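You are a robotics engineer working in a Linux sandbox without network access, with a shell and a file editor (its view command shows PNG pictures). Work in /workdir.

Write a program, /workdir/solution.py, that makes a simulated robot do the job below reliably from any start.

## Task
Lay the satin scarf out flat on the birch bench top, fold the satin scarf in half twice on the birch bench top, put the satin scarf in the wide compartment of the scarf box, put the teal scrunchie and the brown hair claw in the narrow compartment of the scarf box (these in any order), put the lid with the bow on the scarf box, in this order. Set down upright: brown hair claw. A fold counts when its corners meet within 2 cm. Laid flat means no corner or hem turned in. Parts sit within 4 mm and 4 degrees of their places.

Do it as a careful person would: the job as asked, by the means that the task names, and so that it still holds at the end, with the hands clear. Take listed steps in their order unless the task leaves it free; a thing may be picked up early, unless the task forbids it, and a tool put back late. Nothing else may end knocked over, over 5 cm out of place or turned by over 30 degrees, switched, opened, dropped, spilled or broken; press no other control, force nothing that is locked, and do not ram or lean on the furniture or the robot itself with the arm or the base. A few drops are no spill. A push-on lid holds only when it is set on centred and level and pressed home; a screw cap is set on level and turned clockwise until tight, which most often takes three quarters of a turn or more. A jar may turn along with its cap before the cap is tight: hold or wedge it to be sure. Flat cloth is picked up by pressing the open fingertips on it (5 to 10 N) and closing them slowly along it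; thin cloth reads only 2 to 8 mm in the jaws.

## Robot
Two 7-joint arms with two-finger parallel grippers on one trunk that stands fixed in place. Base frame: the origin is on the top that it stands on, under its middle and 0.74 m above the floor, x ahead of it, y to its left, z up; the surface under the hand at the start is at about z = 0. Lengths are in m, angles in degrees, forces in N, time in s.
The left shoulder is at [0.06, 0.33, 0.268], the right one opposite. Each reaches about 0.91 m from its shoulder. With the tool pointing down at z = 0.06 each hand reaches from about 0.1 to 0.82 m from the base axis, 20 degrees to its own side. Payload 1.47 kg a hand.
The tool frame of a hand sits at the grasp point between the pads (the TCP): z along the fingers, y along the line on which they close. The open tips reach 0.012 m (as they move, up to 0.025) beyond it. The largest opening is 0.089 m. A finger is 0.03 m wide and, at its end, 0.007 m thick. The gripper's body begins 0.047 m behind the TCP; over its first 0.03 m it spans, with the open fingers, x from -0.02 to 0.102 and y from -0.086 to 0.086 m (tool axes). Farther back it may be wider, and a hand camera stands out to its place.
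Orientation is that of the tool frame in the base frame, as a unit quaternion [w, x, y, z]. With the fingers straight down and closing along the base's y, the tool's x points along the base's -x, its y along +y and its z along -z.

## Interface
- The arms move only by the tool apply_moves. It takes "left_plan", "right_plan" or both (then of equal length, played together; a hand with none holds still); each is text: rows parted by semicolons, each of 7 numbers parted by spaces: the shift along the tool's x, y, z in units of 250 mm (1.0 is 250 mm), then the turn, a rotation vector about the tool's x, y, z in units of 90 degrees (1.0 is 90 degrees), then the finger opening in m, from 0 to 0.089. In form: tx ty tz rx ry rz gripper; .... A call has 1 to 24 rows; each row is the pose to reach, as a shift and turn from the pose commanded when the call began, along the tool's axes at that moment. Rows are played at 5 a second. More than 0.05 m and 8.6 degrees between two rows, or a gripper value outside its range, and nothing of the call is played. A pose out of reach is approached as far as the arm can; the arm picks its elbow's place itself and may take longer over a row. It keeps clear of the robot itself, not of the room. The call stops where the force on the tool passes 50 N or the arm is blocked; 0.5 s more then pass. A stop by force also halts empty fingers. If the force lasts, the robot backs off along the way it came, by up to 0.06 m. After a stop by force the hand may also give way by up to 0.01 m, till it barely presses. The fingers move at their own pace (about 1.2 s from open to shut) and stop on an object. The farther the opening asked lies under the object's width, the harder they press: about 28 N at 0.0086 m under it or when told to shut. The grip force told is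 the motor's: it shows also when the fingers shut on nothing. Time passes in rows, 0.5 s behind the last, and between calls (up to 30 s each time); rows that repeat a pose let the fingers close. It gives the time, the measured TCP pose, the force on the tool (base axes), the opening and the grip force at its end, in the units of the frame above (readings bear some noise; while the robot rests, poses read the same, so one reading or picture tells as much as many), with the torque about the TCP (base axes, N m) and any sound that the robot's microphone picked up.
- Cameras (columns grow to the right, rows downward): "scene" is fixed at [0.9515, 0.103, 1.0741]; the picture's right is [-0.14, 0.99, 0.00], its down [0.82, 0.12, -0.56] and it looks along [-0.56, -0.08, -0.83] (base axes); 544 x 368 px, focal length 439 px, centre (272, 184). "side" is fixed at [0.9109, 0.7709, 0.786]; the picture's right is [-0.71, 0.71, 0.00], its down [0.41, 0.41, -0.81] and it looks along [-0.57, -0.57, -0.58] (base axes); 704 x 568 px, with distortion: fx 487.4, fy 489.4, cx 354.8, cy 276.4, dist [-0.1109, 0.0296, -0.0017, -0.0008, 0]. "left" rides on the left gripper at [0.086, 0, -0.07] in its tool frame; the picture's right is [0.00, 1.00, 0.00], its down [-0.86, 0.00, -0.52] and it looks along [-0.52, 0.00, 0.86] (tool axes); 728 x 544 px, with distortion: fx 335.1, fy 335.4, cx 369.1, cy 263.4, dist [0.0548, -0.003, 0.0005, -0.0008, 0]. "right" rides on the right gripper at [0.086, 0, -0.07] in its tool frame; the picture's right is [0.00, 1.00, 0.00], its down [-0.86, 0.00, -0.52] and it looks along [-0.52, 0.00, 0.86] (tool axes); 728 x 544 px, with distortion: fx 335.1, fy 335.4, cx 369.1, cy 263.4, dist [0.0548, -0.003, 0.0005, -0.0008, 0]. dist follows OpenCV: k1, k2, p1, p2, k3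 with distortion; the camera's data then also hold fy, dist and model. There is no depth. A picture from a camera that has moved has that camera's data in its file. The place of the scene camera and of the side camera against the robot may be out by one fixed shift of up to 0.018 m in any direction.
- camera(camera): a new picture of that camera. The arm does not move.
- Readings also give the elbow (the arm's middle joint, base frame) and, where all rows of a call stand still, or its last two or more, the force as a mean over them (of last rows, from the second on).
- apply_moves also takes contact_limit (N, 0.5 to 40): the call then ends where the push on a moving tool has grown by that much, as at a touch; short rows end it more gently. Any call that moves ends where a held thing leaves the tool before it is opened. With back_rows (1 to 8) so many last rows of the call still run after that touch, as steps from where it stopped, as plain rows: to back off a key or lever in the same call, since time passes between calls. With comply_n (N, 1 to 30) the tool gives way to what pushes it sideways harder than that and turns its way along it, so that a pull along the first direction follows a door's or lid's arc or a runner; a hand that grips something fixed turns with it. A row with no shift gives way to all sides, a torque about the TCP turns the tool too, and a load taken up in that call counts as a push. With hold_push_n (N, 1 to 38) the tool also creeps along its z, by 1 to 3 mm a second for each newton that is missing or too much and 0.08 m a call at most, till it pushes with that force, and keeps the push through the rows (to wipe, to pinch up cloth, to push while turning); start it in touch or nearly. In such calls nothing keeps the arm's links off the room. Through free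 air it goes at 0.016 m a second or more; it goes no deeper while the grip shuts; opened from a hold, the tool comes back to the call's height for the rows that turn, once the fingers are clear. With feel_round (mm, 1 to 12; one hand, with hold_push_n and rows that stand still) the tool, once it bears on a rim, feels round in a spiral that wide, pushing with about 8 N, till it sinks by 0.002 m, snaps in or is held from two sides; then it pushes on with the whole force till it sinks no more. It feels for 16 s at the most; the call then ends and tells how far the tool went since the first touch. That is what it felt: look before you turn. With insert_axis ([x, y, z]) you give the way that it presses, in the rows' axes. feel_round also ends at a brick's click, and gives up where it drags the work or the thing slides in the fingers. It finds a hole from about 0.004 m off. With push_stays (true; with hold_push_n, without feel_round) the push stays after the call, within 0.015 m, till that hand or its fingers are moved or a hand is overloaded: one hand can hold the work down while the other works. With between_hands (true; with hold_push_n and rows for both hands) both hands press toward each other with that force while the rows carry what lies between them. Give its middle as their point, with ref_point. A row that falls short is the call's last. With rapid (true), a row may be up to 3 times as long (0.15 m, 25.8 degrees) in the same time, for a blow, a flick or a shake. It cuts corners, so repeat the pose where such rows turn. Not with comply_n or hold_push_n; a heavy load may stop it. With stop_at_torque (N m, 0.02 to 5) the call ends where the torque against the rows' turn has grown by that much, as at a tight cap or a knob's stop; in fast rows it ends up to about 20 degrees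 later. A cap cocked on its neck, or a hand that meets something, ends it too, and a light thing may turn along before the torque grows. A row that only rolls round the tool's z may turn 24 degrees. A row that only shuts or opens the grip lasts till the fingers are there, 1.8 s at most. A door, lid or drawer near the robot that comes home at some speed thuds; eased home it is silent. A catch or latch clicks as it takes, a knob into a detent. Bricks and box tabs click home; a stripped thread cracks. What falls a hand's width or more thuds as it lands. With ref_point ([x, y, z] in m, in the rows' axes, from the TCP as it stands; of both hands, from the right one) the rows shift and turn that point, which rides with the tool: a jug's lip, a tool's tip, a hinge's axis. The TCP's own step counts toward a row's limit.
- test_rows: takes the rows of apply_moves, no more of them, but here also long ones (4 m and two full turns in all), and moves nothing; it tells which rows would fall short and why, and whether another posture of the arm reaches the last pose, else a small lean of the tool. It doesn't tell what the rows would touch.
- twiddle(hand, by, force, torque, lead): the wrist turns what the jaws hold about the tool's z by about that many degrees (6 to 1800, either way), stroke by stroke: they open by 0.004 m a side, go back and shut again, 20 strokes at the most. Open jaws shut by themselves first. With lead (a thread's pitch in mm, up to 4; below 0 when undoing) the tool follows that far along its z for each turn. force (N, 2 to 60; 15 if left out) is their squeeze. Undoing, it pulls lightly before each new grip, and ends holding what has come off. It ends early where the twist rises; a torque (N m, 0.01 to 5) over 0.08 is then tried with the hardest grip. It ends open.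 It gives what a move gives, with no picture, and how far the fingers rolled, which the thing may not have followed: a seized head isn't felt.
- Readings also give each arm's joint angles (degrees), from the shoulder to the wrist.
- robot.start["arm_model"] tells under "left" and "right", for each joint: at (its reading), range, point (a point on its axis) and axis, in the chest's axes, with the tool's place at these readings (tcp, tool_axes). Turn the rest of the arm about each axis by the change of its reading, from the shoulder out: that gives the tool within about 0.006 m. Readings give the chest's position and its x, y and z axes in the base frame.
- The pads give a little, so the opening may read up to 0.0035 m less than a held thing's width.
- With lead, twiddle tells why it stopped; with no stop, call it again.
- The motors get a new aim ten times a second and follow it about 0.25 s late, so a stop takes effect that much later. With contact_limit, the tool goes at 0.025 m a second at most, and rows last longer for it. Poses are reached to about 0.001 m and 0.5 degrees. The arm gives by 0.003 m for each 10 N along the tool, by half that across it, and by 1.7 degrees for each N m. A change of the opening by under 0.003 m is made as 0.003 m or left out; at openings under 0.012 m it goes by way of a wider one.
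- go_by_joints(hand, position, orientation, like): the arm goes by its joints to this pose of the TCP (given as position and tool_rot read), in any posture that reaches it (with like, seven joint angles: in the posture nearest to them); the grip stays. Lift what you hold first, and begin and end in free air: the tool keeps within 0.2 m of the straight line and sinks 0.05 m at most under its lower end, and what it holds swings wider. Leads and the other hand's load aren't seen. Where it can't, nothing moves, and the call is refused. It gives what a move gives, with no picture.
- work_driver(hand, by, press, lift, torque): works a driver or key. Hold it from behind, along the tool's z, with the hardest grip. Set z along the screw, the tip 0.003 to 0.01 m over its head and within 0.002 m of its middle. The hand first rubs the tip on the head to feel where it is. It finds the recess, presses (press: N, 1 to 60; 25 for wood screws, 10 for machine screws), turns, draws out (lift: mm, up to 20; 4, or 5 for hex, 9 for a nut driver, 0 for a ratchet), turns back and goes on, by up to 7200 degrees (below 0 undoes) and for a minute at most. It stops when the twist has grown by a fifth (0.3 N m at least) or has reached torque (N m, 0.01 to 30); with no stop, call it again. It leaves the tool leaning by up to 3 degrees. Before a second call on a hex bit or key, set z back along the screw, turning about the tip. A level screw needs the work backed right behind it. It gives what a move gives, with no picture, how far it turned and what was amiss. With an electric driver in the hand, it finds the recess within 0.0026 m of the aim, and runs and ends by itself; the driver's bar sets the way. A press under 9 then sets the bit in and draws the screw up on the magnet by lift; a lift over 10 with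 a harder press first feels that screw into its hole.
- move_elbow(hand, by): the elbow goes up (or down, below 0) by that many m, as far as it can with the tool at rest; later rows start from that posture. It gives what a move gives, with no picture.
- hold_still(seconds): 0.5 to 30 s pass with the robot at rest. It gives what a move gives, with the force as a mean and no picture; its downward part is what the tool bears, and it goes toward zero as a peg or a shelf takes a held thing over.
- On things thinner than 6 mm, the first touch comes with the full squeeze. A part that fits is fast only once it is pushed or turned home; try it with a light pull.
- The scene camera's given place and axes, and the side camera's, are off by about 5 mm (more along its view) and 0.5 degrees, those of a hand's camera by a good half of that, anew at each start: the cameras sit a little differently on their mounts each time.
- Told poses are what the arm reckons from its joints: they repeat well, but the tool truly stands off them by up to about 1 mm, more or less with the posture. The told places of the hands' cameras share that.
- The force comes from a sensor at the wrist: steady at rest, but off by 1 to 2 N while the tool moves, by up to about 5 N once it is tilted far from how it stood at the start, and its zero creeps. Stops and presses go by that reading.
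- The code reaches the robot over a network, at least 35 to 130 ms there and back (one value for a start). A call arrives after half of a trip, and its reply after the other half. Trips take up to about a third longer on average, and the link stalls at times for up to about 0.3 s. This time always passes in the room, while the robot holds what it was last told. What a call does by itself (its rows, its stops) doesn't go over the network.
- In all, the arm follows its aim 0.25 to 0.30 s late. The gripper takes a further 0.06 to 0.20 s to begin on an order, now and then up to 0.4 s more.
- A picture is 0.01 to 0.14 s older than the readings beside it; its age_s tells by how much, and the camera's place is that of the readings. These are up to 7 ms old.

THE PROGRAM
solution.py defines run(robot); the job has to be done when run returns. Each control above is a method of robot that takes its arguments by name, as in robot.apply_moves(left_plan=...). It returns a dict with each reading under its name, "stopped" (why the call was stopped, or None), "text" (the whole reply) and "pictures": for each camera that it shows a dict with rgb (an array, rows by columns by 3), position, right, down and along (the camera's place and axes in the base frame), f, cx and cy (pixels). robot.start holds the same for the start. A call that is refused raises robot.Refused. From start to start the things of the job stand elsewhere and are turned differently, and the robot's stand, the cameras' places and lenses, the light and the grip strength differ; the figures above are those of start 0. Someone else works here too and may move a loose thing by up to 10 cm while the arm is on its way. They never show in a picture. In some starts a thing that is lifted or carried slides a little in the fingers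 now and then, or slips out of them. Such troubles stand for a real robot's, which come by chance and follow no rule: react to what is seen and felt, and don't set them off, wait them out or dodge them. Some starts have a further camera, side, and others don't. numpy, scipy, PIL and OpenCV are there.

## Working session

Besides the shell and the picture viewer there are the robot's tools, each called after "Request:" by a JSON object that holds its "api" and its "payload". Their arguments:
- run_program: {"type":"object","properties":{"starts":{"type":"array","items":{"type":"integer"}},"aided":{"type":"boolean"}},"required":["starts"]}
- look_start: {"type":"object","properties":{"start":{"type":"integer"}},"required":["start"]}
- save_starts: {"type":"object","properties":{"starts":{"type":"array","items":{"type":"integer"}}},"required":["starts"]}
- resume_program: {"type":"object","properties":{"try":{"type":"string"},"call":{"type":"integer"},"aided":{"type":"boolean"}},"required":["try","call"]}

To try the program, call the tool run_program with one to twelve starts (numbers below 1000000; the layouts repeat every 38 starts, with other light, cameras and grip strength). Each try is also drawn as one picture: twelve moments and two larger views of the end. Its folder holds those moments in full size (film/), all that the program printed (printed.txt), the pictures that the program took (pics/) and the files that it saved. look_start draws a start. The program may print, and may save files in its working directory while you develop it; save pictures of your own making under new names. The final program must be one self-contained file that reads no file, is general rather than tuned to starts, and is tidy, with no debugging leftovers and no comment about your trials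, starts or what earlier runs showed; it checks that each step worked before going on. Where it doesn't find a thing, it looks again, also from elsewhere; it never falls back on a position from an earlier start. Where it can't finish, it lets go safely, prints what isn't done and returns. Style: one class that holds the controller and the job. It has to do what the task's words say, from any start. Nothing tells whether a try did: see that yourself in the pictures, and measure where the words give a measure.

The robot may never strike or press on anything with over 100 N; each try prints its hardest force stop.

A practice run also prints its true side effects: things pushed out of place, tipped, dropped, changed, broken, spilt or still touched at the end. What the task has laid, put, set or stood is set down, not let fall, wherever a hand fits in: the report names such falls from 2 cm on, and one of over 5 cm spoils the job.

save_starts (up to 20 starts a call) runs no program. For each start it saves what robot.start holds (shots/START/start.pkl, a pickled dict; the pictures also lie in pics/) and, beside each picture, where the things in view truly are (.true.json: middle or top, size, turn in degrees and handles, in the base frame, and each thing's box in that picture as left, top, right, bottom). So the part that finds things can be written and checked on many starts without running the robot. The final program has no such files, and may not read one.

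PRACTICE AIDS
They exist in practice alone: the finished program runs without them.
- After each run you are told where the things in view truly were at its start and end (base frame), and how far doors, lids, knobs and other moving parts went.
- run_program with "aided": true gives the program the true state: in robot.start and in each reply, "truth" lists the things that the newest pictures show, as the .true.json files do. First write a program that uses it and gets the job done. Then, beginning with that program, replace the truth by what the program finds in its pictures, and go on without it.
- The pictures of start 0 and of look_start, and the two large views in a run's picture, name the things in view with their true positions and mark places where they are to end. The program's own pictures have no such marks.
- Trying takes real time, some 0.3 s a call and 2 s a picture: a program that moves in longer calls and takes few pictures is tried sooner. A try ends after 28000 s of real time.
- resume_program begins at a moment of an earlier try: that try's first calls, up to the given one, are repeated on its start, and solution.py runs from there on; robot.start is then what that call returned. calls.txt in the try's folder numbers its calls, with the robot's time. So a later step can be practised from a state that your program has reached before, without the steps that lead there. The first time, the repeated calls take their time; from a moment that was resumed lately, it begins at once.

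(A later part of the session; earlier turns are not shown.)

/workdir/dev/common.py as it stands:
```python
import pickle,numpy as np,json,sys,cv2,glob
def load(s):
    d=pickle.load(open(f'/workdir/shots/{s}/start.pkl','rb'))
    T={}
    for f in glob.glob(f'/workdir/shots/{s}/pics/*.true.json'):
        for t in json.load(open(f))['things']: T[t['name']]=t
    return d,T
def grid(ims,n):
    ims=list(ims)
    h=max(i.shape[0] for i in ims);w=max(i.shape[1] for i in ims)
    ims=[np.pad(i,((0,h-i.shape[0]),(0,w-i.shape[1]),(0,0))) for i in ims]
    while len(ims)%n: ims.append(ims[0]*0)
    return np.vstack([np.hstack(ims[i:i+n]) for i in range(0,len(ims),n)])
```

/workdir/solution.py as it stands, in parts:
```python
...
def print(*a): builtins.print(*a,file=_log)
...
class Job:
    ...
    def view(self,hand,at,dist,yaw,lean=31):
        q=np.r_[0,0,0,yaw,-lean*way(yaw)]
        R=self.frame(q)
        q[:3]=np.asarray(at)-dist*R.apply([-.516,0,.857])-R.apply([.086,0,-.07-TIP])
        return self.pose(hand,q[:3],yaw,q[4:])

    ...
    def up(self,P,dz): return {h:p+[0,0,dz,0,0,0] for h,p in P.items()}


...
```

```bash
mkdir -p /workdir/dev/src; cd /workdir/dev/src; cat > a_head.py <<'E'
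"""Spread a scarf, fold it twice, box it with a scrunchie and a hair claw, and put the lid on.

A hand pose is six numbers: the place of the shut fingertips, the heading of the tool's x axis (the side of
its camera) in degrees, and the level vector, in degrees, by which the wrist leans from over the tips.
"""
import itertools

import cv2
import numpy as np
from scipy import ndimage
from scipy.optimize import least_squares
from scipy.spatial.transform import Rotation

HANDS = ("left", "right")
SIDE = {"left": 1, "right": -1}
OTHER = {"left": "right", "right": "left"}

# The robot
OPEN = 0.088
TIP = 0.026
TIP_HALF_WIDTH = 0.012
CAMERA = np.array([0.086, 0.0, -0.07 - TIP])
UPPER_ARM, FOREARM, FOREARM_KINK, WRIST_OFFSET, WRIST_TO_TIP = 0.2977, 0.3512, 12.75, 0.076, 0.273
HAND_BALLS = np.array([
    [0, 0, -0.025, 0.022], [0, 0.04, -0.09, 0.028], [0, -0.04, -0.09, 0.028], [0, 0.02, -0.14, 0.04],
    [0, -0.02, -0.14, 0.04], [0, 0, -0.2, 0.052], [0, 0, -0.27, 0.052], [0.086, 0, -0.105, 0.026],
    [0.055, 0, -0.14, 0.02]])
CLEAR_HEIGHT = 0.085
MAX_STRAIN = 6.0

# The things
SCARF = 0.30
BOX = (0.290, 0.216, 0.042)
LID = (0.299, 0.225, 0.016)


class Unfinished(Exception):
    """A step of the job could not be done."""


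def unit(v):
    v = np.asarray(v, float)
    return v / np.maximum(np.linalg.norm(v, axis=-1, keepdims=True), 1e-9)


def length(v):
    return np.linalg.norm(v, axis=-1)


def dot(a, b):
    return np.sum(a * b, axis=-1)


def cross(a, b):
    return a[..., 0] * b[..., 1] - a[..., 1] * b[..., 0]


def heading(v):
    v = np.asarray(v)
    return np.degrees(np.arctan2(v[..., 1], v[..., 0]))


def way(angle):
    return np.stack([np.cos(np.radians(angle)), np.sin(np.radians(angle))], axis=-1)


def leftward(v):
    return np.stack([-v[..., 1], v[..., 0]], axis=-1)


def wrap(angle, period=360):
    return (angle + period / 2) % period - period / 2


def over(value, limit):
    return np.maximum(value - limit, 0)


def pose(xy, z, yaw, lean=(0, 0)):
    return np.array([xy[0], xy[1], z, yaw, lean[0], lean[1]], float)


def shifted(hand_pose, xy=(0, 0), z=0.0):
    return hand_pose + pose(xy, z, 0)


class ScarfJob:
    """The controller of both arms, and the job."""

    def __init__(self, robot):
        self.robot = robot
        self.state = robot.start
        chest = np.array(self.state["chest position"])
        self.shoulder = {h: chest + self.state["arm_model"][h]["point"][0] for h in HANDS}
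        self.aim = {h: self.measured(h) for h in HANDS}
        self.opening = {h: OPEN for h in HANDS}
        self.mount = {name: np.zeros(6) for name in HANDS + ("scene",)}
        self.chance = np.random.default_rng(0)

E
cat > b_arm.py <<'E'
    # ---- The arms' geometry

    @staticmethod
    def rotation(poses):
        poses = np.asarray(poses)
        zero = np.zeros(poses.shape[:-1])
        lean = Rotation.from_rotvec(np.stack([-poses[..., 5], poses[..., 4], zero], axis=-1), degrees=True)
        return lean * Rotation.from_euler("ZX", np.stack([poses[..., 3], zero + 180], axis=-1), degrees=True)

    def bearing(self, hand, place):
        return heading(np.asarray(place)[..., :2] - self.shoulder[hand][:2])

    def measured(self, hand):
        w, x, y, z = self.state[hand + "_tool_rot"]
        turn = Rotation.from_quat([x, y, z, w])
        along = turn.apply([0, 0, 1])
        tip = self.state[hand + "_position"] + TIP * along
        lean = -unit(along[:2]) * heading([-along[2], length(along[:2])])
        yaw = heading((Rotation.from_rotvec([lean[1], -lean[0], 0], degrees=True) * turn).apply([1, 0, 0]))
        near = self.bearing(hand, tip) + SIDE[hand] * self.state[hand + "_joint angles"][6]
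        return pose(tip, tip[2], near + wrap(yaw - near), lean)

    def arm_shape(self, hand, poses):
        """Balls that enclose hand and forearm, and how awkward each pose is for the arm with its elbow up."""
        axes = self.rotation(poses).as_matrix()
        along, shoulder = axes[:, :, 2], self.shoulder[hand]
        flange = poses[:, :3] - WRIST_TO_TIP * along
        outward = unit((flange - shoulder) * [1, 1, 0])
        forearm = outward
        for _ in range(3):
            offset = forearm + 0.5 * outward
            offset = unit(offset - dot(offset, along)[:, None] * along)
            wrist = flange - WRIST_OFFSET * offset
            reach, line = length(wrist - shoulder), unit(wrist - shoulder)
            upward = unit([0, 0, 1] - line[:, 2:] * line)
            rise = np.arccos(np.clip((reach**2 + FOREARM**2 - UPPER_ARM**2) / (2 * reach * FOREARM), -1, 1))[:, None]
            elbow = wrist - FOREARM * (line * np.cos(rise) - upward * np.sin(rise))
            rise = rise + np.radians(FOREARM_KINK)
            forearm = line * np.cos(rise) - upward * np.sin(rise)
        bend = np.degrees(np.arctan2(dot(forearm, offset), dot(forearm, along)))
        roll = np.abs(poses[:, 3] - heading(outward))
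        centres = np.concatenate([poses[:, None, :3] + np.einsum("nij,kj->nki", axes, HAND_BALLS[:, :3]),
                                  np.linspace(wrist, elbow, 5, axis=1)[:, :4]], axis=1)
        radii = np.r_[HAND_BALLS[:, 3], [0.058] * 4]
        to_trunk = (length(centres[..., :2]) - radii).min(axis=1)
        to_bases = np.min([(length(centres[:, :-4, :2] - base[:2]) - radii[:-4]).min(axis=1)
                           for base in self.shoulder.values()], axis=0)
        strain = (20 * over(reach, 0.59) + 600 * over(reach, 0.632) + 10 * over(0.23, reach) + 300 * over(0.17, reach)
                  + 0.05 * over(20, bend) + 0.3 * over(5, bend) + 0.02 * over(roll, 100) + 0.4 * over(roll, 155)
                  + 20 * over(dot(shoulder - elbow, outward), 0.07)
                  + 300 * over(0.075, to_trunk) + 300 * over(0.09, to_bases))
        return centres, radii, strain

    def strain(self, paths):
        """How awkward paths of equal length, by hand, are at their worst, nearness of the arms included."""
        shapes = [self.arm_shape(hand, np.atleast_2d(path)) for hand, path in paths.items()]
        total = sum(shape[2].max() for shape in shapes)
        return total + self.crowding(*shapes) if len(shapes) == 2 else total

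    @staticmethod
    def crowding(one, other):
        gap = (length(one[0][:, :, None] - other[0][:, None]) - one[1][:, None] - other[1]).min()
        return 30 * over(0.03, gap) + 600 * over(0.012, gap)

    def easiest(self, choices):
        """From lists of (cost, path) by hand, the paths that go best together, and their strain.

        The jaws are the same after half a turn, so each path is also tried that way round.
        """
        short_lists = []
        for hand, options in choices.items():
            rated = []
            for cost, path in options:
                path = np.atleast_2d(path)
                roll = np.mean(path[:, 3] - self.bearing(hand, path))
                for wanted in (wrap(roll), wrap(roll + 180)):
                    turned = path + pose((0, 0), 0, wanted - roll)
                    shape = self.arm_shape(hand, turned)
                    detour = 0.001 * abs(turned[0, 3] - self.aim[hand][3])
                    rated.append((cost + detour + shape[2].max(), turned, shape))
            short_lists.append(sorted(rated, key=lambda entry: entry[0])[:12])
        best = (np.inf, None)
        for group in itertools.product(*short_lists):
            cost = sum(entry[0] for entry in group)
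            if len(group) == 2 and cost < best[0]:
                cost += self.crowding(group[0][2], group[1][2])
            if cost < best[0]:
                best = (cost, {hand: entry[1] for hand, entry in zip(choices, group)})
        return best

    # ---- Moving

    def force(self, hand):
        return np.array(self.state.get(hand + "_mean force", self.state[hand + "_wrist_force"]))

    def gap(self, hand):
        return self.state[hand + "_finger_gap"]

    def rows_text(self, hand, poses, openings):
        start = self.rotation(self.aim[hand])
        turns = self.rotation(poses)
        shifts = poses[:, :3] - turns.apply([0, 0, TIP]) - self.aim[hand][:3] + start.apply([0, 0, TIP])
        rows = np.c_[start.inv().apply(shifts) / 0.25, (start.inv() * turns).as_rotvec(degrees=True) / 90, openings]
        return "; ".join(" ".join(f"{value:.5f}" for value in row) for row in rows)

    def play(self, rows, openings=None, **options):
        """Play rows of poses, by hand. True if the hands got to the end of them."""
        count = len(next(iter(rows.values())))
        rows = {hand: np.array(poses) for hand, poses in rows.items()}
        openings = {hand: np.broadcast_to((openings or {}).get(hand, self.opening[hand]), count) for hand in rows}
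        for part in np.array_split(np.arange(count), -(-count // 24)):
            plans = {hand + "_plan": self.rows_text(hand, rows[hand][part], openings[hand][part]) for hand in rows}
            self.state = self.robot.apply_moves(**plans, **options)
            arrived = not self.state["stopped"]
            for hand in rows:
                wanted, now = rows[hand][part[-1]], self.measured(hand)
                miss = length(now[:3] - wanted[:3]) + 0.002 * length(now[3:] - wanted[3:])
                miss -= 0.0006 * length(self.force(hand))
                self.opening[hand] = openings[hand][part[-1]]
                self.aim[hand] = now if self.state["stopped"] or "hold_push_n" in options or miss > 0.003 else wanted
                arrived = arrived and (miss < 0.012 or "hold_push_n" in options)
            if not arrived:
                return False
        return True

    def move(self, paths, step=0.035, openings=None, rest=0, **options):
        """Go in straight lines through poses, by hand, in steps of a row."""
        keys = {hand: np.vstack([self.aim[hand], path]) for hand, path in paths.items()}
        legs = np.array([np.diff(path, axis=0) for path in keys.values()])
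        counts = np.maximum(length(legs[..., :3]) / step, (np.abs(legs[..., 3]) + length(legs[..., 4:])) / 8.4)
        counts = np.maximum(np.ceil(counts.max(axis=0)), 1).astype(int)
        rows = {hand: np.vstack([np.linspace(a, b, n + 1)[1:] for a, b, n in zip(path, path[1:], counts)]
                                + [path[-1]] * rest) for hand, path in keys.items()}
        return self.play(rows, openings, **options)

    def set_jaws(self, hands, opening):
        for _ in range(3):
            if self.play({hand: [self.aim[hand]] for hand in hands}, {hand: opening for hand in hands}):
                break

    def rest_pose(self, hand):
        return pose(self.shoulder[hand][:2] + 0.38 * way(25 * SIDE[hand]), 0.17, 0)

    def route(self, hand, goal):
        """Long rows to a pose: up clear of the things, then round the shoulder."""
        start = self.aim[hand]
        raised = shifted(start, z=over(CLEAR_HEIGHT, start[2]))
        count = max(length(goal[:3] - raised[:3]) / 0.075, (abs(goal[3] - start[3]) + length(goal[4:] - start[4:])) / 22)
        rows = np.linspace(raised, goal, int(count) + 2)
        ends = rows[[0, -1], :2] - self.shoulder[hand][:2]
        rows[:, :2] = self.shoulder[hand][:2] + (np.linspace(*length(ends), len(rows))[:, None]
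                                                 * way(np.linspace(*heading(ends), len(rows))))
        rows[1:-1, 0] = np.maximum(rows[1:-1, 0], np.sqrt(over(0.22**2, rows[1:-1, 1] ** 2)))
        return rows if raised[2] > start[2] + 0.01 else rows[1:]

    def travel(self, goals, opening=OPEN):
        """Bring empty hands to poses through the air; a hand without a goal gets out of the way."""
        resting = {hand: self.rest_pose(hand) for hand in HANDS}
        openings = {hand: opening for hand in goals}
        goals = {**resting, **goals}
        for _ in range(4):
            routes = {hand: self.route(hand, goals[hand]) for hand in HANDS}
            if self.play_apart(routes, openings):
                return
            self.play_apart({hand: self.route(hand, resting[hand]) for hand in HANDS}, None, anyhow=True)
        raise Unfinished("the arms cannot get to where they are needed")

    def play_apart(self, routes, openings, anyhow=False):
        """Play both routes together or, where the arms would meet, one after the other."""
        timings = []
        for waits in ({}, {"left": len(routes["right"])}, {"right": len(routes["left"])}):
            count = max(waits.get(hand, 0) + len(routes[hand]) for hand in HANDS)
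            rows = {hand: np.vstack([self.aim[hand]] * waits.get(hand, 0) + [routes[hand]]
                                    + [routes[hand][-1]] * count)[:count] for hand in HANDS}
            crowding = self.crowding(*[self.arm_shape(hand, rows[hand]) for hand in HANDS])
            timings.append((crowding + bool(waits), rows))
        crowding, rows = min(timings, key=lambda timing: timing[0])
        return (anyhow or crowding < MAX_STRAIN + 1) and self.play(rows, openings, rapid=True)

E
cat > c_see.py <<'E'
    # ---- Seeing

    def picture(self, camera):
        return dict(self.robot.camera(camera=camera)["pictures"][camera], camera=camera)

    def lens(self, picture, mount=None):
        """The camera's place and axes, corrected for how it sits on its mount, and its matrix and distortion."""
        mount = self.mount[picture["camera"]] if mount is None else mount
        axes = np.column_stack([picture["right"], picture["down"], picture["along"]])
        matrix = np.array([[picture["f"], 0, picture["cx"]], [0, picture.get("fy", picture["f"]), picture["cy"]],
                           [0, 0, 1]])
        return (picture["position"] + axes @ mount[:3], axes @ cv2.Rodrigues(mount[3:])[0], matrix,
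                np.array(picture.get("dist", np.zeros(5)), float))

    def rays(self, picture, pixels):
        """The directions of pixels in the camera's axes."""
        flat = cv2.undistortPoints(np.array(pixels, float).reshape(-1, 1, 2), *self.lens(picture)[2:])[:, 0]
        return np.c_[flat, np.ones(len(flat))]

    def on_level(self, picture, pixels, z=0.0):
        place, axes = self.lens(picture)[:2]
        rays = self.rays(picture, pixels) @ axes.T
        return place[:2] + rays[:, :2] * (z - place[2]) / np.minimum(rays[:, 2:], -0.02)

    def to_pixels(self, picture, places, z=0.0):
        place, axes, matrix, (k1, k2, p1, p2, k3) = self.lens(picture)
        seen = (np.asarray(places) - place[:2]) @ axes[:2] + np.multiply.outer(z - place[2], axes[2])
        x, y = np.moveaxis(seen[..., :2] / np.maximum(seen[..., 2:], 1e-3), -1, 0)
        square = np.minimum(x * x + y * y, 3)
        gain = 1 + square * (k1 + square * (k2 + square * k3)) + np.clip(2 * p1 * y + 2 * p2 * x, -0.1, 0.1)
        return np.stack([x * gain + p2 * square, y * gain + p1 * square], axis=-1) * matrix.diagonal()[:2] + matrix[:2, 2]

    @staticmethod
    def channels(picture, blur=0.7):
        return cv2.GaussianBlur(picture["rgb"].astype(np.float32), (0, 0), blur).transpose(2, 0, 1)

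    def teal(self, picture):
        red, green, blue = self.channels(picture)
        return (np.minimum(green, blue) - red > 0.2 * (green + 15)) & (blue < 1.5 * green)

    @staticmethod
    def blobs(mask):
        found = cv2.findContours(mask.astype(np.uint8), cv2.RETR_EXTERNAL, cv2.CHAIN_APPROX_NONE)[0]
        return [contour[:, 0] for contour in found if len(contour) > 8]

    @staticmethod
    def area(outline):
        return cv2.contourArea(outline.astype(np.float32))

    def view_pose(self, hand, place, height, yaws=range(-180, 180, 15)):
        """The easiest pose, and its strain, that shows a place from above in the part of the picture free of fingers."""
        yaws = np.array(yaws, float)
        poses = np.c_[np.zeros((len(yaws), 3)), yaws, -17 * way(yaws)]
        poses[:, :3] = np.r_[place, height] - self.rotation(poses).apply(CAMERA)
        poses[:, 3] = self.bearing(hand, poses) + wrap(yaws - self.bearing(hand, poses))
        strain = self.arm_shape(hand, poses)[2] + 0.002 * np.abs(poses[:, 3] - self.aim[hand][3])
        return strain.min(), poses[strain.argmin()]

    def look_down(self, place, height, hands=HANDS):
        views = {hand: self.view_pose(hand, place, height) for hand in hands}
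        hand = min(views, key=lambda name: views[name][0])
        self.travel({hand: views[hand][1]})
        return self.picture(hand)

E
cat > e_scarf.py <<'E'
    # ---- The scarf as it lies

    def scarf_in(self, picture):
        """The outline of the largest teal patch, anticlockwise in steps of 2 mm, and whether all of it is in view."""
        patches = [(self.on_level(picture, blob, 0.001), blob) for blob in self.blobs(self.teal(picture))]
        patches = [patch for patch in patches if length(patch[0].mean(axis=0) - (0.35, 0)) < 0.5]
        outline, blob = max(patches, key=lambda patch: self.area(patch[0]), default=(None, None))
        if outline is None or self.area(outline) < 0.008:
            return None, False
        if cv2.contourArea(outline.astype(np.float32), oriented=True) < 0:
            outline = outline[::-1]
        outline = ndimage.gaussian_filter1d(outline, 1.0, axis=0, mode="wrap")
        outline = np.vstack([outline, outline[0]])
        run = np.r_[0, np.cumsum(length(np.diff(outline, axis=0)))]
        outline = np.column_stack([np.interp(np.arange(0, run[-1], 0.002), run, axis) for axis in outline.T])
        return outline, self.in_clear_view(picture, blob).all()

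    @staticmethod
    def in_clear_view(picture, pixels):
        """Which pixels lie inside the picture and, for a hand's camera, off its open fingers."""
        rows, columns = picture["rgb"].shape[:2]
        x, y = pixels[..., 0], pixels[..., 1]
        inside = (x > 1) & (x < columns - 2) & (y > 1) & (y < rows - 2)
        if picture["camera"] not in HANDS:
            return inside
        aside, below = np.abs(x - picture["cx"]) / picture["f"], (y - picture["cy"]) / picture["f"]
        return inside & (below < 0.72) & ((below < 0.14) | (aside < 0.3) | (aside > 0.42 + 1.1 * below))

    def look_at_scarf(self):
        height = 0.45
        for _ in range(4):
            picture = self.look_down(self.scarf_place, height)
            outline, whole = self.scarf_in(picture)
            if outline is None:
                self.travel({})
                picture = self.picture("scene")
                outline = self.scarf_in(picture)[0]
            if outline is not None:
                self.scarf_place = np.array(cv2.minEnclosingCircle(outline.astype(np.float32))[0])
            if whole:
                break
            height = 0.53
        if outline is None:
            raise Unfinished("the scarf is nowhere to be seen")
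        return outline, picture

    def tips_of(self, outline, picture):
        """The outline's points as (doubt, index, place, way inward); a bare corner of one layer has little doubt."""
        def angles(span):
            ahead, behind = np.roll(outline, -span, axis=0) - outline, np.roll(outline, span, axis=0) - outline
            return np.degrees(np.arctan2(cross(ahead, behind), dot(ahead, behind))) % 360

        close, middle, wide = angles(4), angles(9), angles(20)
        shade = np.log(self.channels(picture, 0.8)[1] + 10)
        creases = np.hypot(*np.gradient(shade))
        tips = []
        for index in np.flatnonzero((close == ndimage.minimum_filter1d(close, 11, mode="wrap")) & (middle < 150)):
            around = np.roll(outline, -index, axis=0) - outline[index]
            ahead, behind = unit(around[15]), unit(around[-15])
            inward = way(heading(ahead) + (heading(behind) - heading(ahead)) % 360 / 2)
            crooked = np.abs(cross(ahead, around[:22])).max() + np.abs(cross(behind, around[-21:])).max()
            fan = outline[index] + np.arange(0.012, 0.05, 0.002)[:, None, None] * way(
                heading(inward) + np.linspace(-0.3, 0.3, 15) * min(wide[index], 120))
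            x, y = self.to_pixels(picture, fan.reshape(-1, 2)).T
            creased = np.percentile(ndimage.map_coordinates(creases, [y, x], order=1), 97)
            doubt = (over(abs(middle[index] - 92), 6) / 20 + over(abs(wide[index] - 88), 8) / 25
                     + over(close[index], 108) / 15 + over(crooked, 0.005) / 0.01 + over(creased, 0.04) / 0.06)
            tips.append((doubt, index, outline[index] - 0.002 * inward, inward))
        return sorted(tips, key=lambda tip: tip[0])

    @staticmethod
    def corners_of(outline):
        """The four corners of a roughly oblong outline, anticlockwise."""
        turn = cv2.minAreaRect(outline.astype(np.float32))[2]
        return np.array([outline[np.argmax(outline @ out)] + 0.002 * out for out in way(turn + np.arange(45, 360, 90))])

    def lies_flat(self, outline):
        corners = self.corners_of(outline)
        sides = length(corners - np.roll(corners, 1, axis=0))
        diagonals = length(corners[:2] - corners[2:])
        return (self.area(outline) > 0.95 * SCARF**2 and sides.min() > SCARF - 0.012
                and diagonals.min() > SCARF * 2**0.5 - 0.012)

    # ---- Handling cloth

    @staticmethod
    def pinch_poses(place, inward):
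        """Shut poses, with their costs, that pinch at a place; the hand may lean about the line of its jaws."""
        ridge = leftward(inward)
        return [(0.04 * abs(lean), pose(place - np.sign(lean) * 0.6 * TIP_HALF_WIDTH * ridge,
                                        TIP_HALF_WIDTH * np.sin(np.radians(abs(lean))), heading(ridge), lean * ridge))
                for lean in (0, 10, -10, 20, -20)]

    def pinch(self, shut, inward, bite, push=7):
        """Press the open tips on the cloth and gather a bite of it against the inner finger, which stays put."""
        spread = {hand: shifted(shut[hand], -inward[hand] * bite / 2) for hand in shut}
        self.travel({hand: shifted(spread[hand], z=CLEAR_HEIGHT) for hand in shut}, bite)
        self.move({hand: [shifted(spread[hand], z=0.015), shifted(spread[hand], z=0.002)] for hand in shut})
        shares = np.r_[0, 0, np.linspace(0.2, 1, 5)]
        rows = {hand: [shifted(self.aim[hand], share * inward[hand] * bite / 2) for share in shares] for hand in shut}
        if not self.play(rows, {hand: (1 - shares) * bite for hand in shut}, hold_push_n=push):
            self.set_jaws(shut, 0.0)
        self.move({hand: shifted(self.aim[hand], z=0.012) for hand in shut}, step=0.006)
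        return self.holding(shut)

    def holding(self, hands):
        return [hand for hand in hands if self.gap(hand) > 0.0006]

    def let_go(self, outward, bite):
        """Open the jaws low over the bench, giving the bite back outward, and rise."""
        shares = np.linspace(0.25, 1, 4)
        rows = {hand: [shifted(self.aim[hand], share * out * bite / 2) for share in shares]
                + [shifted(self.aim[hand], out * bite * 0.6, z) for z in (0.004, 0.015, 0.035, 0.06, CLEAR_HEIGHT)]
                for hand, out in outward.items()}
        if not self.play(rows, {hand: np.r_[np.maximum(shares * bite, 0.014), [bite] * 5] for hand in outward}):
            self.set_jaws(outward, bite)

    # ---- Laying the scarf flat

    def plan_lay(self, tips, sense):
        """Both hands, on the given tips, hang the scarf out and lay it down along (1) or against (-1) the work area."""
        ahead, left = sense * self.work_ahead, leftward(self.work_ahead)
        places = {hand: tip[2] + GRIP_DEPTH * tip[3] for hand, tip in tips.items()}
        between = unit(places["left"] - places["right"])
        width = np.clip(length(places["left"] - places["right"]) - 0.012, 0.11, 0.22)
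        turn = wrap(heading(left) - heading(between))
        choices = {}
        for hand, (_, _, _, inward) in tips.items():
            corner_way = unit(-ahead - SIDE[hand] * left)
            twist = turn + np.clip(wrap(heading(corner_way) - heading(inward) - turn), -100, 100)
            choices[hand] = []
            for (cost, grip), lean in itertools.product(self.pinch_poses(places[hand], inward), (0, 12)):
                def held(along, z, apart):
                    return pose(self.work_place + along * ahead + SIDE[hand] * left * apart / 2, z, grip[3] + twist,
                                lean * (SIDE[hand] * left * (apart < 0.2) + self.work_ahead * (z < 0.1)))

                hung = held(-0.2, 0.31, width)
                lifted = np.linspace(shifted(grip, z=0.06), hung, 5)
                middles = np.linspace((places["left"] + places["right"]) / 2, self.work_place - 0.2 * ahead, 5)
                spans = np.linspace(length(places["left"] - places["right"]) - 0.006, width, 5)
                lifted[:, :2] = middles + SIDE[hand] * spans[:, None] / 2 * way(heading(between) + np.linspace(0, turn, 5))
                lifted[:, 2] = (0.08, 0.21, 0.28, 0.31, 0.31)
                choices[hand].append((cost + 0.01 * lean, np.vstack([grip, lifted, held(0.117, 0.005, 0.235)])))
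        strain, paths = self.easiest(choices)
        flipped = dot(tips["left"][3] + tips["right"][3], leftward(between)) * sense < 0
        return strain + 0.004 * abs(turn) + 0.6 * flipped, paths

    def lay_by_two(self, tips, sense, paths):
        ahead, left = sense * self.work_ahead, leftward(self.work_ahead)
        hands = self.pinch({hand: paths[hand][0] for hand in HANDS}, {hand: tips[hand][3] for hand in HANDS}, BITE)
        if len(hands) == 2:
            self.move({hand: paths[hand][1:-1] for hand in HANDS}, step=0.04, rest=2)
        if len(self.holding(HANDS)) == 2:
            self.pull_taut(left)
        hands = self.holding(HANDS)
        if len(hands) < 2:
            return self.lay_by_one(hands)
        middle = (self.aim["left"][:2] + self.aim["right"][:2]) / 2
        lays = {}
        for hand in HANDS:
            lays[hand] = np.linspace(self.aim[hand], paths[hand][-1], 5)[[1, 2, 4, 4]]
            lays[hand][:, :2] = self.aim[hand][:2] - middle + self.work_place + np.outer([-0.13, -0.02, 0.09, 0.117], ahead)
            lays[hand][:, 2] = (0.25, 0.14, 0.025, 0.007)
        self.move(lays, step=0.03)
        hands = self.holding(HANDS)
        if hands and self.aim[hands[0]][2] > 0.03:
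            return self.lay_by_one(hands[:1])
        self.let_go({hand: unit(ahead + SIDE[hand] * left) for hand in HANDS}, BITE)
        self.scarf_place = self.work_place

    def pull_taut(self, left):
        """Part the hands till the hem between them is straight, then ease it."""
        def part(by, **options):
            self.move({hand: shifted(self.aim[hand], SIDE[hand] * left * by / 2) for hand in HANDS}, **options)

        def tension():
            return (self.force("right") - self.force("left"))[:2] @ left / 2

        for _ in range(3):
            room = 0.27 - length(self.aim["left"][:2] - self.aim["right"][:2])
            if tension() > 1.0 or room < 0.003 or len(self.holding(HANDS)) < 2:
                break
            part(room, step=0.003, contact_limit=2.5)
        if tension() > 1.0:
            part(-0.003 - 0.0008 * tension())

    def drag_path(self, hand, grip, inward):
        """One hand hangs the scarf from a tip and trails it out across the work area: (cost, path) choices."""
        choices = []
        for angle in range(45, 360, 90):
            ahead = way(heading(self.work_ahead) + angle)
            yaw = grip[3] + np.clip(wrap(heading(-ahead) - heading(inward)), -90, 90)
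            path = [grip, pose(grip, max(grip[2], 0.2), (grip[3] + yaw) / 2)]
            path += [pose(self.work_place + along * ahead, z, yaw)
                     for along, z in ((-0.2, 0.39), (-0.03, 0.2), (0.15, 0.03), (0.19, 0.007))]
            choices.append((0.003 * abs(wrap(heading(-ahead) - heading(inward))), np.array(path)))
        return choices

    def lay_by_one(self, hands, inward=None):
        if not hands:
            return self.set_jaws(HANDS, BITE)
        hand = hands[0]
        self.set_jaws([OTHER[hand]], OPEN)
        away = unit(self.aim[OTHER[hand]][:2] - self.aim[hand][:2])
        if length(self.aim[OTHER[hand]][:3] - self.rest_pose(OTHER[hand])[:3]) > 0.02:
            self.move({OTHER[hand]: shifted(self.aim[OTHER[hand]], 0.06 * away, 0.07)})
            self.play({OTHER[hand]: self.route(OTHER[hand], self.rest_pose(OTHER[hand]))}, rapid=True)
        choices = self.drag_path(hand, self.aim[hand], away if inward is None else inward)
        path = min(choices, key=lambda choice: choice[0] + self.strain({hand: choice[1][1:]}))[1]
        self.move({hand: path[1:]}, step=0.045)
        self.let_go({hand: unit(path[-1, :2] - path[-2, :2])}, BITE)
        self.scarf_place = self.work_place

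    def spread_once(self, outline, picture, unrest):
        tips = [tip for tip in self.tips_of(outline, picture) if self.room_to_pinch(tip[2], tip[3])][:6]
        pairs = []
        for one, other in itertools.combinations(tips, 2):
            apart = length(one[2] - other[2])
            steps = abs(one[1] - other[1])
            hem = 0.002 * min(steps, len(outline) - steps)
            if 0.15 < apart < SCARF + 0.015:
                doubt = one[0] + other[0] + 10 * over(SCARF - 0.02, apart) + 15 * over(hem, SCARF + 0.03)
                pairs.append((doubt + unrest * self.chance.random(), one, other))
        best = (np.inf,)
        for doubt, one, other in sorted(pairs, key=lambda pair: pair[0])[:4]:
            for left, right in ((one, other), (other, one)):
                for sense in (1, -1):
                    if doubt < best[0] and unit(left[2] - right[2])[1] > -0.5:
                        strain, paths = self.plan_lay({"left": left, "right": right}, sense)
                        if strain < MAX_STRAIN and doubt + strain / 2 < best[0]:
                            best = (doubt + strain / 2, {"left": left, "right": right}, sense, paths)
        if best[0] < 8:
            return self.lay_by_two(*best[1:])
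        singles = []
        for (doubt, _, place, inward), hand in itertools.product(tips, HANDS):
            strain, paths = self.easiest({hand: self.pinch_poses(place + GRIP_DEPTH * inward, inward)})
            if strain < MAX_STRAIN:
                singles.append((doubt + strain / 2 + unrest * self.chance.random(), hand, paths[hand][0], inward))
        _, hand, grip, inward = min(singles, key=lambda single: single[0])
        self.lay_by_one(self.pinch({hand: grip}, {hand: inward}, BITE), inward)

    def lay_flat(self):
        for attempt in range(8):
            outline, picture = self.look_at_scarf()
            if self.lies_flat(outline):
                return outline
            self.spread_once(outline, picture, 0.3 * attempt)
        raise Unfinished("the scarf does not lie flat")

E
sed -i 's/^SCARF = 0.30/SCARF = 0.30\nBITE = 0.036\nGRIP_DEPTH = 0.048/' a_head.py
cat > ../wrap.py <<'E'

import os,re,time,pickle,traceback,builtins
_log=open('log.txt','w',buffering=1)
def log(*a):
    builtins.print(*[np.round(x,3).tolist() if isinstance(x,(np.ndarray,float)) else x for x in a],file=_log)
class Spy:
    def __init__(s,robot):
        s.r=robot;s.start=dict(robot.start);s.Refused=robot.Refused;s.n=0;s.T={};s.t0=time.time();s.note(s.start)
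        if 'left_position' not in s.start: s.start.update(robot.hold_still(seconds=.5))
        s.start.setdefault('arm_model',{'left':{'point':[[.06,.33,0]]},'right':{'point':[[.06,-.33,0]]}})
        s.t=s.start['time_s']
    def note(s,r):
        for t in r.get('truth',[]): s.T[t['name']]=t
    def camera(s,camera):
        r=s.r.camera(camera=camera);s.n+=1;s.note(r);p=dict(r['pictures'][camera],camera=camera,truth=dict(s.T))
        cv2.imwrite('p%03d_%s.png'%(s.n,camera),p.pop('rgb')[...,::-1]);pickle.dump(p,open('p%03d_%s.pkl'%(s.n,camera),'wb'))
        t=s.T.get('satin scarf',{})
        log('  pic',s.n,camera,t.get('own_corners'),t.get('lies_open'),t.get('top_z'));return r
    def __getattr__(s,name):
        def call(**k):
            w=time.time();r=getattr(s.r,name)(**k);s.n+=1
            if 'time_s' in r:
                hs=[h for h in HANDS if h+'_plan' in k] or HANDS
                log('    #%d %s rows %d %s t=%.0f dt=%.1f w=%.0f'%(s.n,name[:5],k.get(hs[0]+'_plan','').count(';')+1,{a:b for a,b in k.items() if 'plan' not in a} or '',r['time_s'],r['time_s']-s.t,time.time()-w),
                    *['|%s %s F%s gap %s/%s J%s'%(h[0],np.round(r[h+'_position'],3).tolist(),r[h+'_wrist_force'],r[h+'_finger_gap'],r[h+'_finger_force'],np.int32(r[h+'_joint angles']).tolist()) for h in hs])
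                s.t=r['time_s']
                x=[l for l in r['text'].split('\n') if not re.match(r'(left_|right_|chest|time_s|left joints|right joints)',l)]
                if x: log('   !',s.n,' / '.join(x)[:260])
            return r
        return call
def traced(cls,names):
    for n in names:
        def mk(f,n):
            def g(self,*a,**k):
                log('>',n,'#%d'%self.robot.n);r=f(self,*a,**k)
                if r is not None and len(repr(r))<200: log('<',n,r)
                return r
            return g
        if hasattr(cls,n): setattr(cls,n,mk(getattr(cls,n),n))
def run(robot):
    start=int(re.findall(r'start(\d+)',os.getcwd())[0]);spy=Spy(robot)
    try: main(spy,start)
    except Exception: log('CRASH',traceback.format_exc());builtins.print('crash')
    log('END t=%.0f wall=%.0f'%(spy.t,time.time()-spy.t0))
E
cat > ../e4.py <<'E'

class Dev(ScarfJob):
    def room_to_pinch(s,place,inward):
        for n in('scarf box','scarf box lid','small dish'):
            t=s.robot.T.get(n)
            if t:
                for p in(place,place+.05*inward):
                    d=p-t['centre'][:2];a=way(t['yaw'])
                    if abs(d@a)<t['size'][0]/2+.015 and abs(d@leftward(a))<t['size'][1]/2+.015:return False
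        return True
    def lies_flat(s,o):
        c=s.corners_of(o);log('flat?',s.area(o)/.09,length(c-np.roll(c,1,0)),length(c[:2]-c[2:]));return super().lies_flat(o)
    def lay_by_two(s,tips,sense,paths):
        C=np.array(s.robot.T['satin scarf']['own_corners'])[:,:2]
        log('TWO',sense,*[(h,round(float(t[0]),2),int(length(C-t[2]).argmin()),round(float(length(C-t[2]).min()),3)) for h,t in tips.items()]);return super().lay_by_two(tips,sense,paths)
    def pull_taut(s,left):
        super().pull_taut(left);log('TAUT',float(length(s.aim['left'][:2]-s.aim['right'][:2])))
    def fold(s,C,edges,kind,a0,bite,dyaw,lean,sweep,one=False):
        best=(np.inf,)
        for i in edges:
            A=[C[i],C[(i+1)%4]];B=[C[i-1],C[(i+2)%4]]
            u=unit(B[0]+B[1]-A[0]-A[1]);e=unit(A[1]-A[0])
            for order in(HANDS,HANDS[::-1]):
                ch={};inw={};out={}
                for h,a,b,v in list(zip(order,A,B,(e,-e)))[:1 if one else 2]:
                    if one:a,b=(A[0]+A[1])/2,(B[0]+B[1])/2
                    d={'G':unit(u+v),'E':v,'F':u}[kind];off={'G':0*u,'E':.011*u,'F':.013*v}[kind]+d*(a0+bite)
                    if one: off=off-(off@v)*v+(v*bite/2 if kind=='E' else 0)
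                    inw[h]=d;out[h]=-(d-2*(d@u)*u);ch[h]=[]
                    for cost,g in s.pinch_poses(a+off,d):
                        o=g[:2]-a;end=pose(b+o-2*(o@u)*u,.010+(.004 if len(edges)==2 else 0),g[3]+np.sign(cross(u,v))*dyaw,(g[4:]@v)*v+lean*u)
                        t=np.linspace(0,1,9)[:,None];p=g+(end-g)*(1-np.cos(np.pi*t))/2;p[:,3:]=(g+(end-g)*t)[:,3:];p[:,2]+=.42*length(end[:2]-g[:2])*np.sin(np.pi*t[:,0])
                        ch[h].append((cost,p))
                c,paths=s.easiest(ch)
                if c<best[0]:best=(c,paths,inw,out,u)
        c,paths,inw,out,u=best;log('FOLD plan',c,u,*[p[0] for p in paths.values()])
        if c>MAX_STRAIN+2:return False
        hs=s.pinch({h:p[0] for h,p in paths.items()},inw,bite);log('FOLD held',hs,[s.gap(h) for h in paths])
        for h in paths:s.picture(h)
        if len(hs)<len(paths):
            s.let_go({h:-inw[h] for h in paths},bite);return False
        s.move({h:p[1:5] for h,p in paths.items()},step=.045);s.picture('side')
        s.move({h:p[5:] for h,p in paths.items()},step=.045)
        for h in paths:s.picture(h)
        if sweep:
            s.set_jaws(paths,.02);s.move({h:shifted(s.aim[h],(out[h] if kind!='E' else u)*.04,-.002) for h in paths},step=.015)
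        s.let_go(out,bite);return True
traced(Dev,['lay_by_one','pinch','let_go','look_at_scarf'])
def errs(j):
    C=np.array(j.robot.T['satin scarf']['own_corners']);return np.array([length(C[a]-C[b]) for a,b in((0,1),(1,2),(2,3),(3,0),(0,2),(1,3))])
V1=[('G',.012,.036,0,0,0),('G',.012,.036,0,30,0),('G',.012,.036,90,0,0),('G',.012,.036,45,20,0),('G',.012,.036,0,0,1),('E',.012,.03,0,0,0),('E',.012,.03,0,30,0),('E',.012,.03,45,15,0),('F',.008,.03,0,0,0),('F',.008,.03,0,30,0),('F',.008,.03,0,0,1),('F',-.002,.03,0,15,0)]
STARTS=[3,10,18,19,27,28,32,35,15,9,11,6]
def main(robot,start):
    j=Dev(robot);T=robot.T;k=STARTS.index(start%38)
    def ext(n,s):
        t=T[n];a=way(t['yaw']);return t['centre'][1]+s*(abs(a[1])*t['size'][0]+abs(a[0])*t['size'][1])/2
    j.work_place=np.array([.42,(ext('scarf box',-1)+ext('scarf box lid',1))/2]);j.work_ahead=np.array([1.,0]);j.scarf_place=np.array(T['satin scarf']['centre'][:2])
    o=j.lay_flat();log('FLAT t=',robot.t)
    v=V1[k];log('V1',v)
    if not j.fold(j.corners_of(o),range(4),*v):
        o=j.lay_flat()
        if not j.fold(j.corners_of(o),range(4),v[0],v[1]+.008,v[2]+.006,*v[3:]):return
    o=j.look_at_scarf()[0];log('ERR1',errs(j))
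    if np.sort(errs(j))[1]>.05:return
    C=j.corners_of(o);sides=length(np.roll(C,-1,0)-C);log('sides',sides);ed=(0,2) if sides[0]<sides[1] else (1,3)
    v=[('F',.012,.04,0,15,0,False),('F',.012,.04,0,30,0,True),('E',.012,.04,0,30,0,True)][k%3];log('V2',v)
    j.fold(C,ed,*v);o=j.look_at_scarf()[0];log('ERR2',errs(j))
E
cat > ../mk.sh <<'E'
#!/bin/bash
# mk.sh experiment.py : dev build;  mk.sh : final build
cd /workdir
if [ -z "$1" ]; then cat dev/src/*.py > solution.py; else cat dev/src/*.py dev/wrap.py dev/$1 > solution.py; fi
cat dev/src/*.py > dev/job.py; python3 -m py_compile solution.py && rm -rf __pycache__; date
E
chmod +x ../mk.sh; ../mk.sh e4.py
```

```text
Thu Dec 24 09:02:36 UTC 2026
```

```bash
cd /workdir/dev; cat > t1.py <<'E'
from common import *
from job import *
import time
class R: pass
r=R();r.start=load(19)[0];j=ScarfJob(r)
j.work_place=np.array([.42,-.05]);j.work_ahead=np.array([1.,0]);j.room_to_pinch=lambda *a:True
j.lay_by_two=lambda t,s,p:print('two',{h:x[:3] for h,x in t.items()},s,'\n',np.round(p['left'],2),'\n',np.round(p['right'],2))
j.pinch=lambda *a:print('pinch',a);j.lay_by_one=lambda *a:0
np.set_printoptions(suppress=True)
for f in ['../runs/004_start6/pics/003_right',sorted(glob.glob('../runs/005_start171/pics/*right.png'))[-1][:-4]]:
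    p={k:np.array(v) if isinstance(v,list) else v for k,v in json.load(open(f+'.json')).items()};p['rgb']=cv2.imread(f+'.png')[...,::-1];p['camera']='right'
    o,w=j.scarf_in(p);print(w,j.area(o),[(round(t[0],2),t[2].round(3)) for t in j.tips_of(o,p)])
    t=time.time();j.spread_once(o,p,0);print(time.time()-t)
for h in HANDS: print(j.view_pose(h,[.42,-.05],.45),j.view_pose(h,[.42,-.05],.53))
E
python3 t1.py
```

```text
False 0.04055882826357633 [(np.float64(0.11), array([0.326, 0.111])), (np.float64(1.94), array([ 0.229, -0.104])), (np.float64(2.23), array([ 0.453, -0.153])), (np.float64(2.85), array([ 0.221, -0.054])), (np.float64(7.36), array([ 0.48 , -0.112]))]
two {'left': (np.float64(0.10835592195195147), np.int64(0), array([0.32639024, 0.11052851])), 'right': (np.float64(1.9386256858905524), np.int64(125), array([ 0.22855435, -0.10384255]))} -1 
 [[ 0.34  0.06  0.   11.46  0.    0.  ]
 [ 0.33  0.06  0.08 11.46  0.    0.  ]
 [ 0.41  0.05  0.21 19.84  0.    3.  ]
 [ 0.48  0.04  0.28 28.23  0.    6.  ]
 [ 0.55  0.03  0.31 36.61  0.    9.  ]
 [ 0.62  0.02  0.31 45.    0.   12.  ]
 [ 0.3   0.07  0.   45.   12.    0.  ]] 
 [[  0.26  -0.07   0.   -41.79   0.     0.  ]
 [  0.26  -0.07   0.08 -41.79   0.     0.  ]
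 [  0.35  -0.08   0.21 -42.59   0.    -3.  ]
 [  0.44  -0.1    0.28 -43.4    0.    -6.  ]
 [  0.53  -0.11   0.31 -44.2    0.    -9.  ]
 [  0.62  -0.12   0.31 -45.     0.   -12.  ]
 [  0.3   -0.17   0.   -45.    12.     0.  ]]
0.0701286792755127
False 0.06665440396360311 [(np.float64(0.0), array([ 0.263, -0.138])), (np.float64(0.05), array([ 0.372, -0.128])), (np.float64(0.76), array([0.568, 0.139])), (np.float64(1.89), array([ 0.522, -0.118])), (np.float64(2.78), array([ 0.488, -0.114])), (np.float64(4.2), array([0.392, 0.128])), (np.float64(4.33), array([ 0.557, -0.11 ])), (np.float64(4.46), array([ 0.333, -0.125])), (np.float64(6.25), array([0.5  , 0.156])), (np.float64(7.15), array([0.265, 0.072])), (np.float64(8.61), array([0.529, 0.156]))]
two {'left': (np.float64(0.7575761675834656), np.int64(588), array([0.56838894, 0.13920086])), 'right': (np.float64(1.8886981777121754), np.int64(440), array([ 0.52152821, -0.11781185]))} -1 
 [[  0.52   0.12   0.   -70.51   0.     0.  ]
 [  0.52   0.12   0.08 -70.51   0.     0.  ]
 [  0.55   0.1    0.21 -47.07   0.     3.  ]
 [  0.57   0.08   0.28 -23.62   0.     6.  ]
 [  0.6    0.06   0.31  -0.18   0.     9.  ]
 [  0.62   0.04   0.31  23.26   0.    12.  ]
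 [  0.3    0.07   0.    23.26  12.     0.  ]] 
 [[  0.54  -0.08   0.   -29.09   0.     0.  ]
 [  0.54  -0.07   0.08 -29.09   0.     0.  ]
 [  0.56  -0.09   0.21 -33.07   0.    -3.  ]
 [  0.58  -0.11   0.28 -37.05   0.    -6.  ]
 [  0.6   -0.13   0.31 -41.02   0.    -9.  ]
 [  0.62  -0.14   0.31 -45.     0.   -12.  ]
 [  0.3   -0.17   0.   -45.    12.     0.  ]]
0.23050260543823242
(np.float64(0.30022918304165797), array([  0.37308348,  -0.07708726,   0.33305078,  30.        ,
       -14.72243186,  -8.5       ])) (np.float64(0.330229183041658), array([  0.36767143,  -0.0640214 ,   0.41305078,  15.        ,
       -16.42073905,  -4.39992377]))
(np.float64(0.12022918304165796), array([  0.44708726,  -0.09691652,   0.33305078, 120.        ,
         8.5       , -14.72243186])) (np.float64(0.12022918304165796), array([  0.44708726,  -0.09691652,   0.41305078, 120.        ,
         8.5       , -14.72243186]))
```

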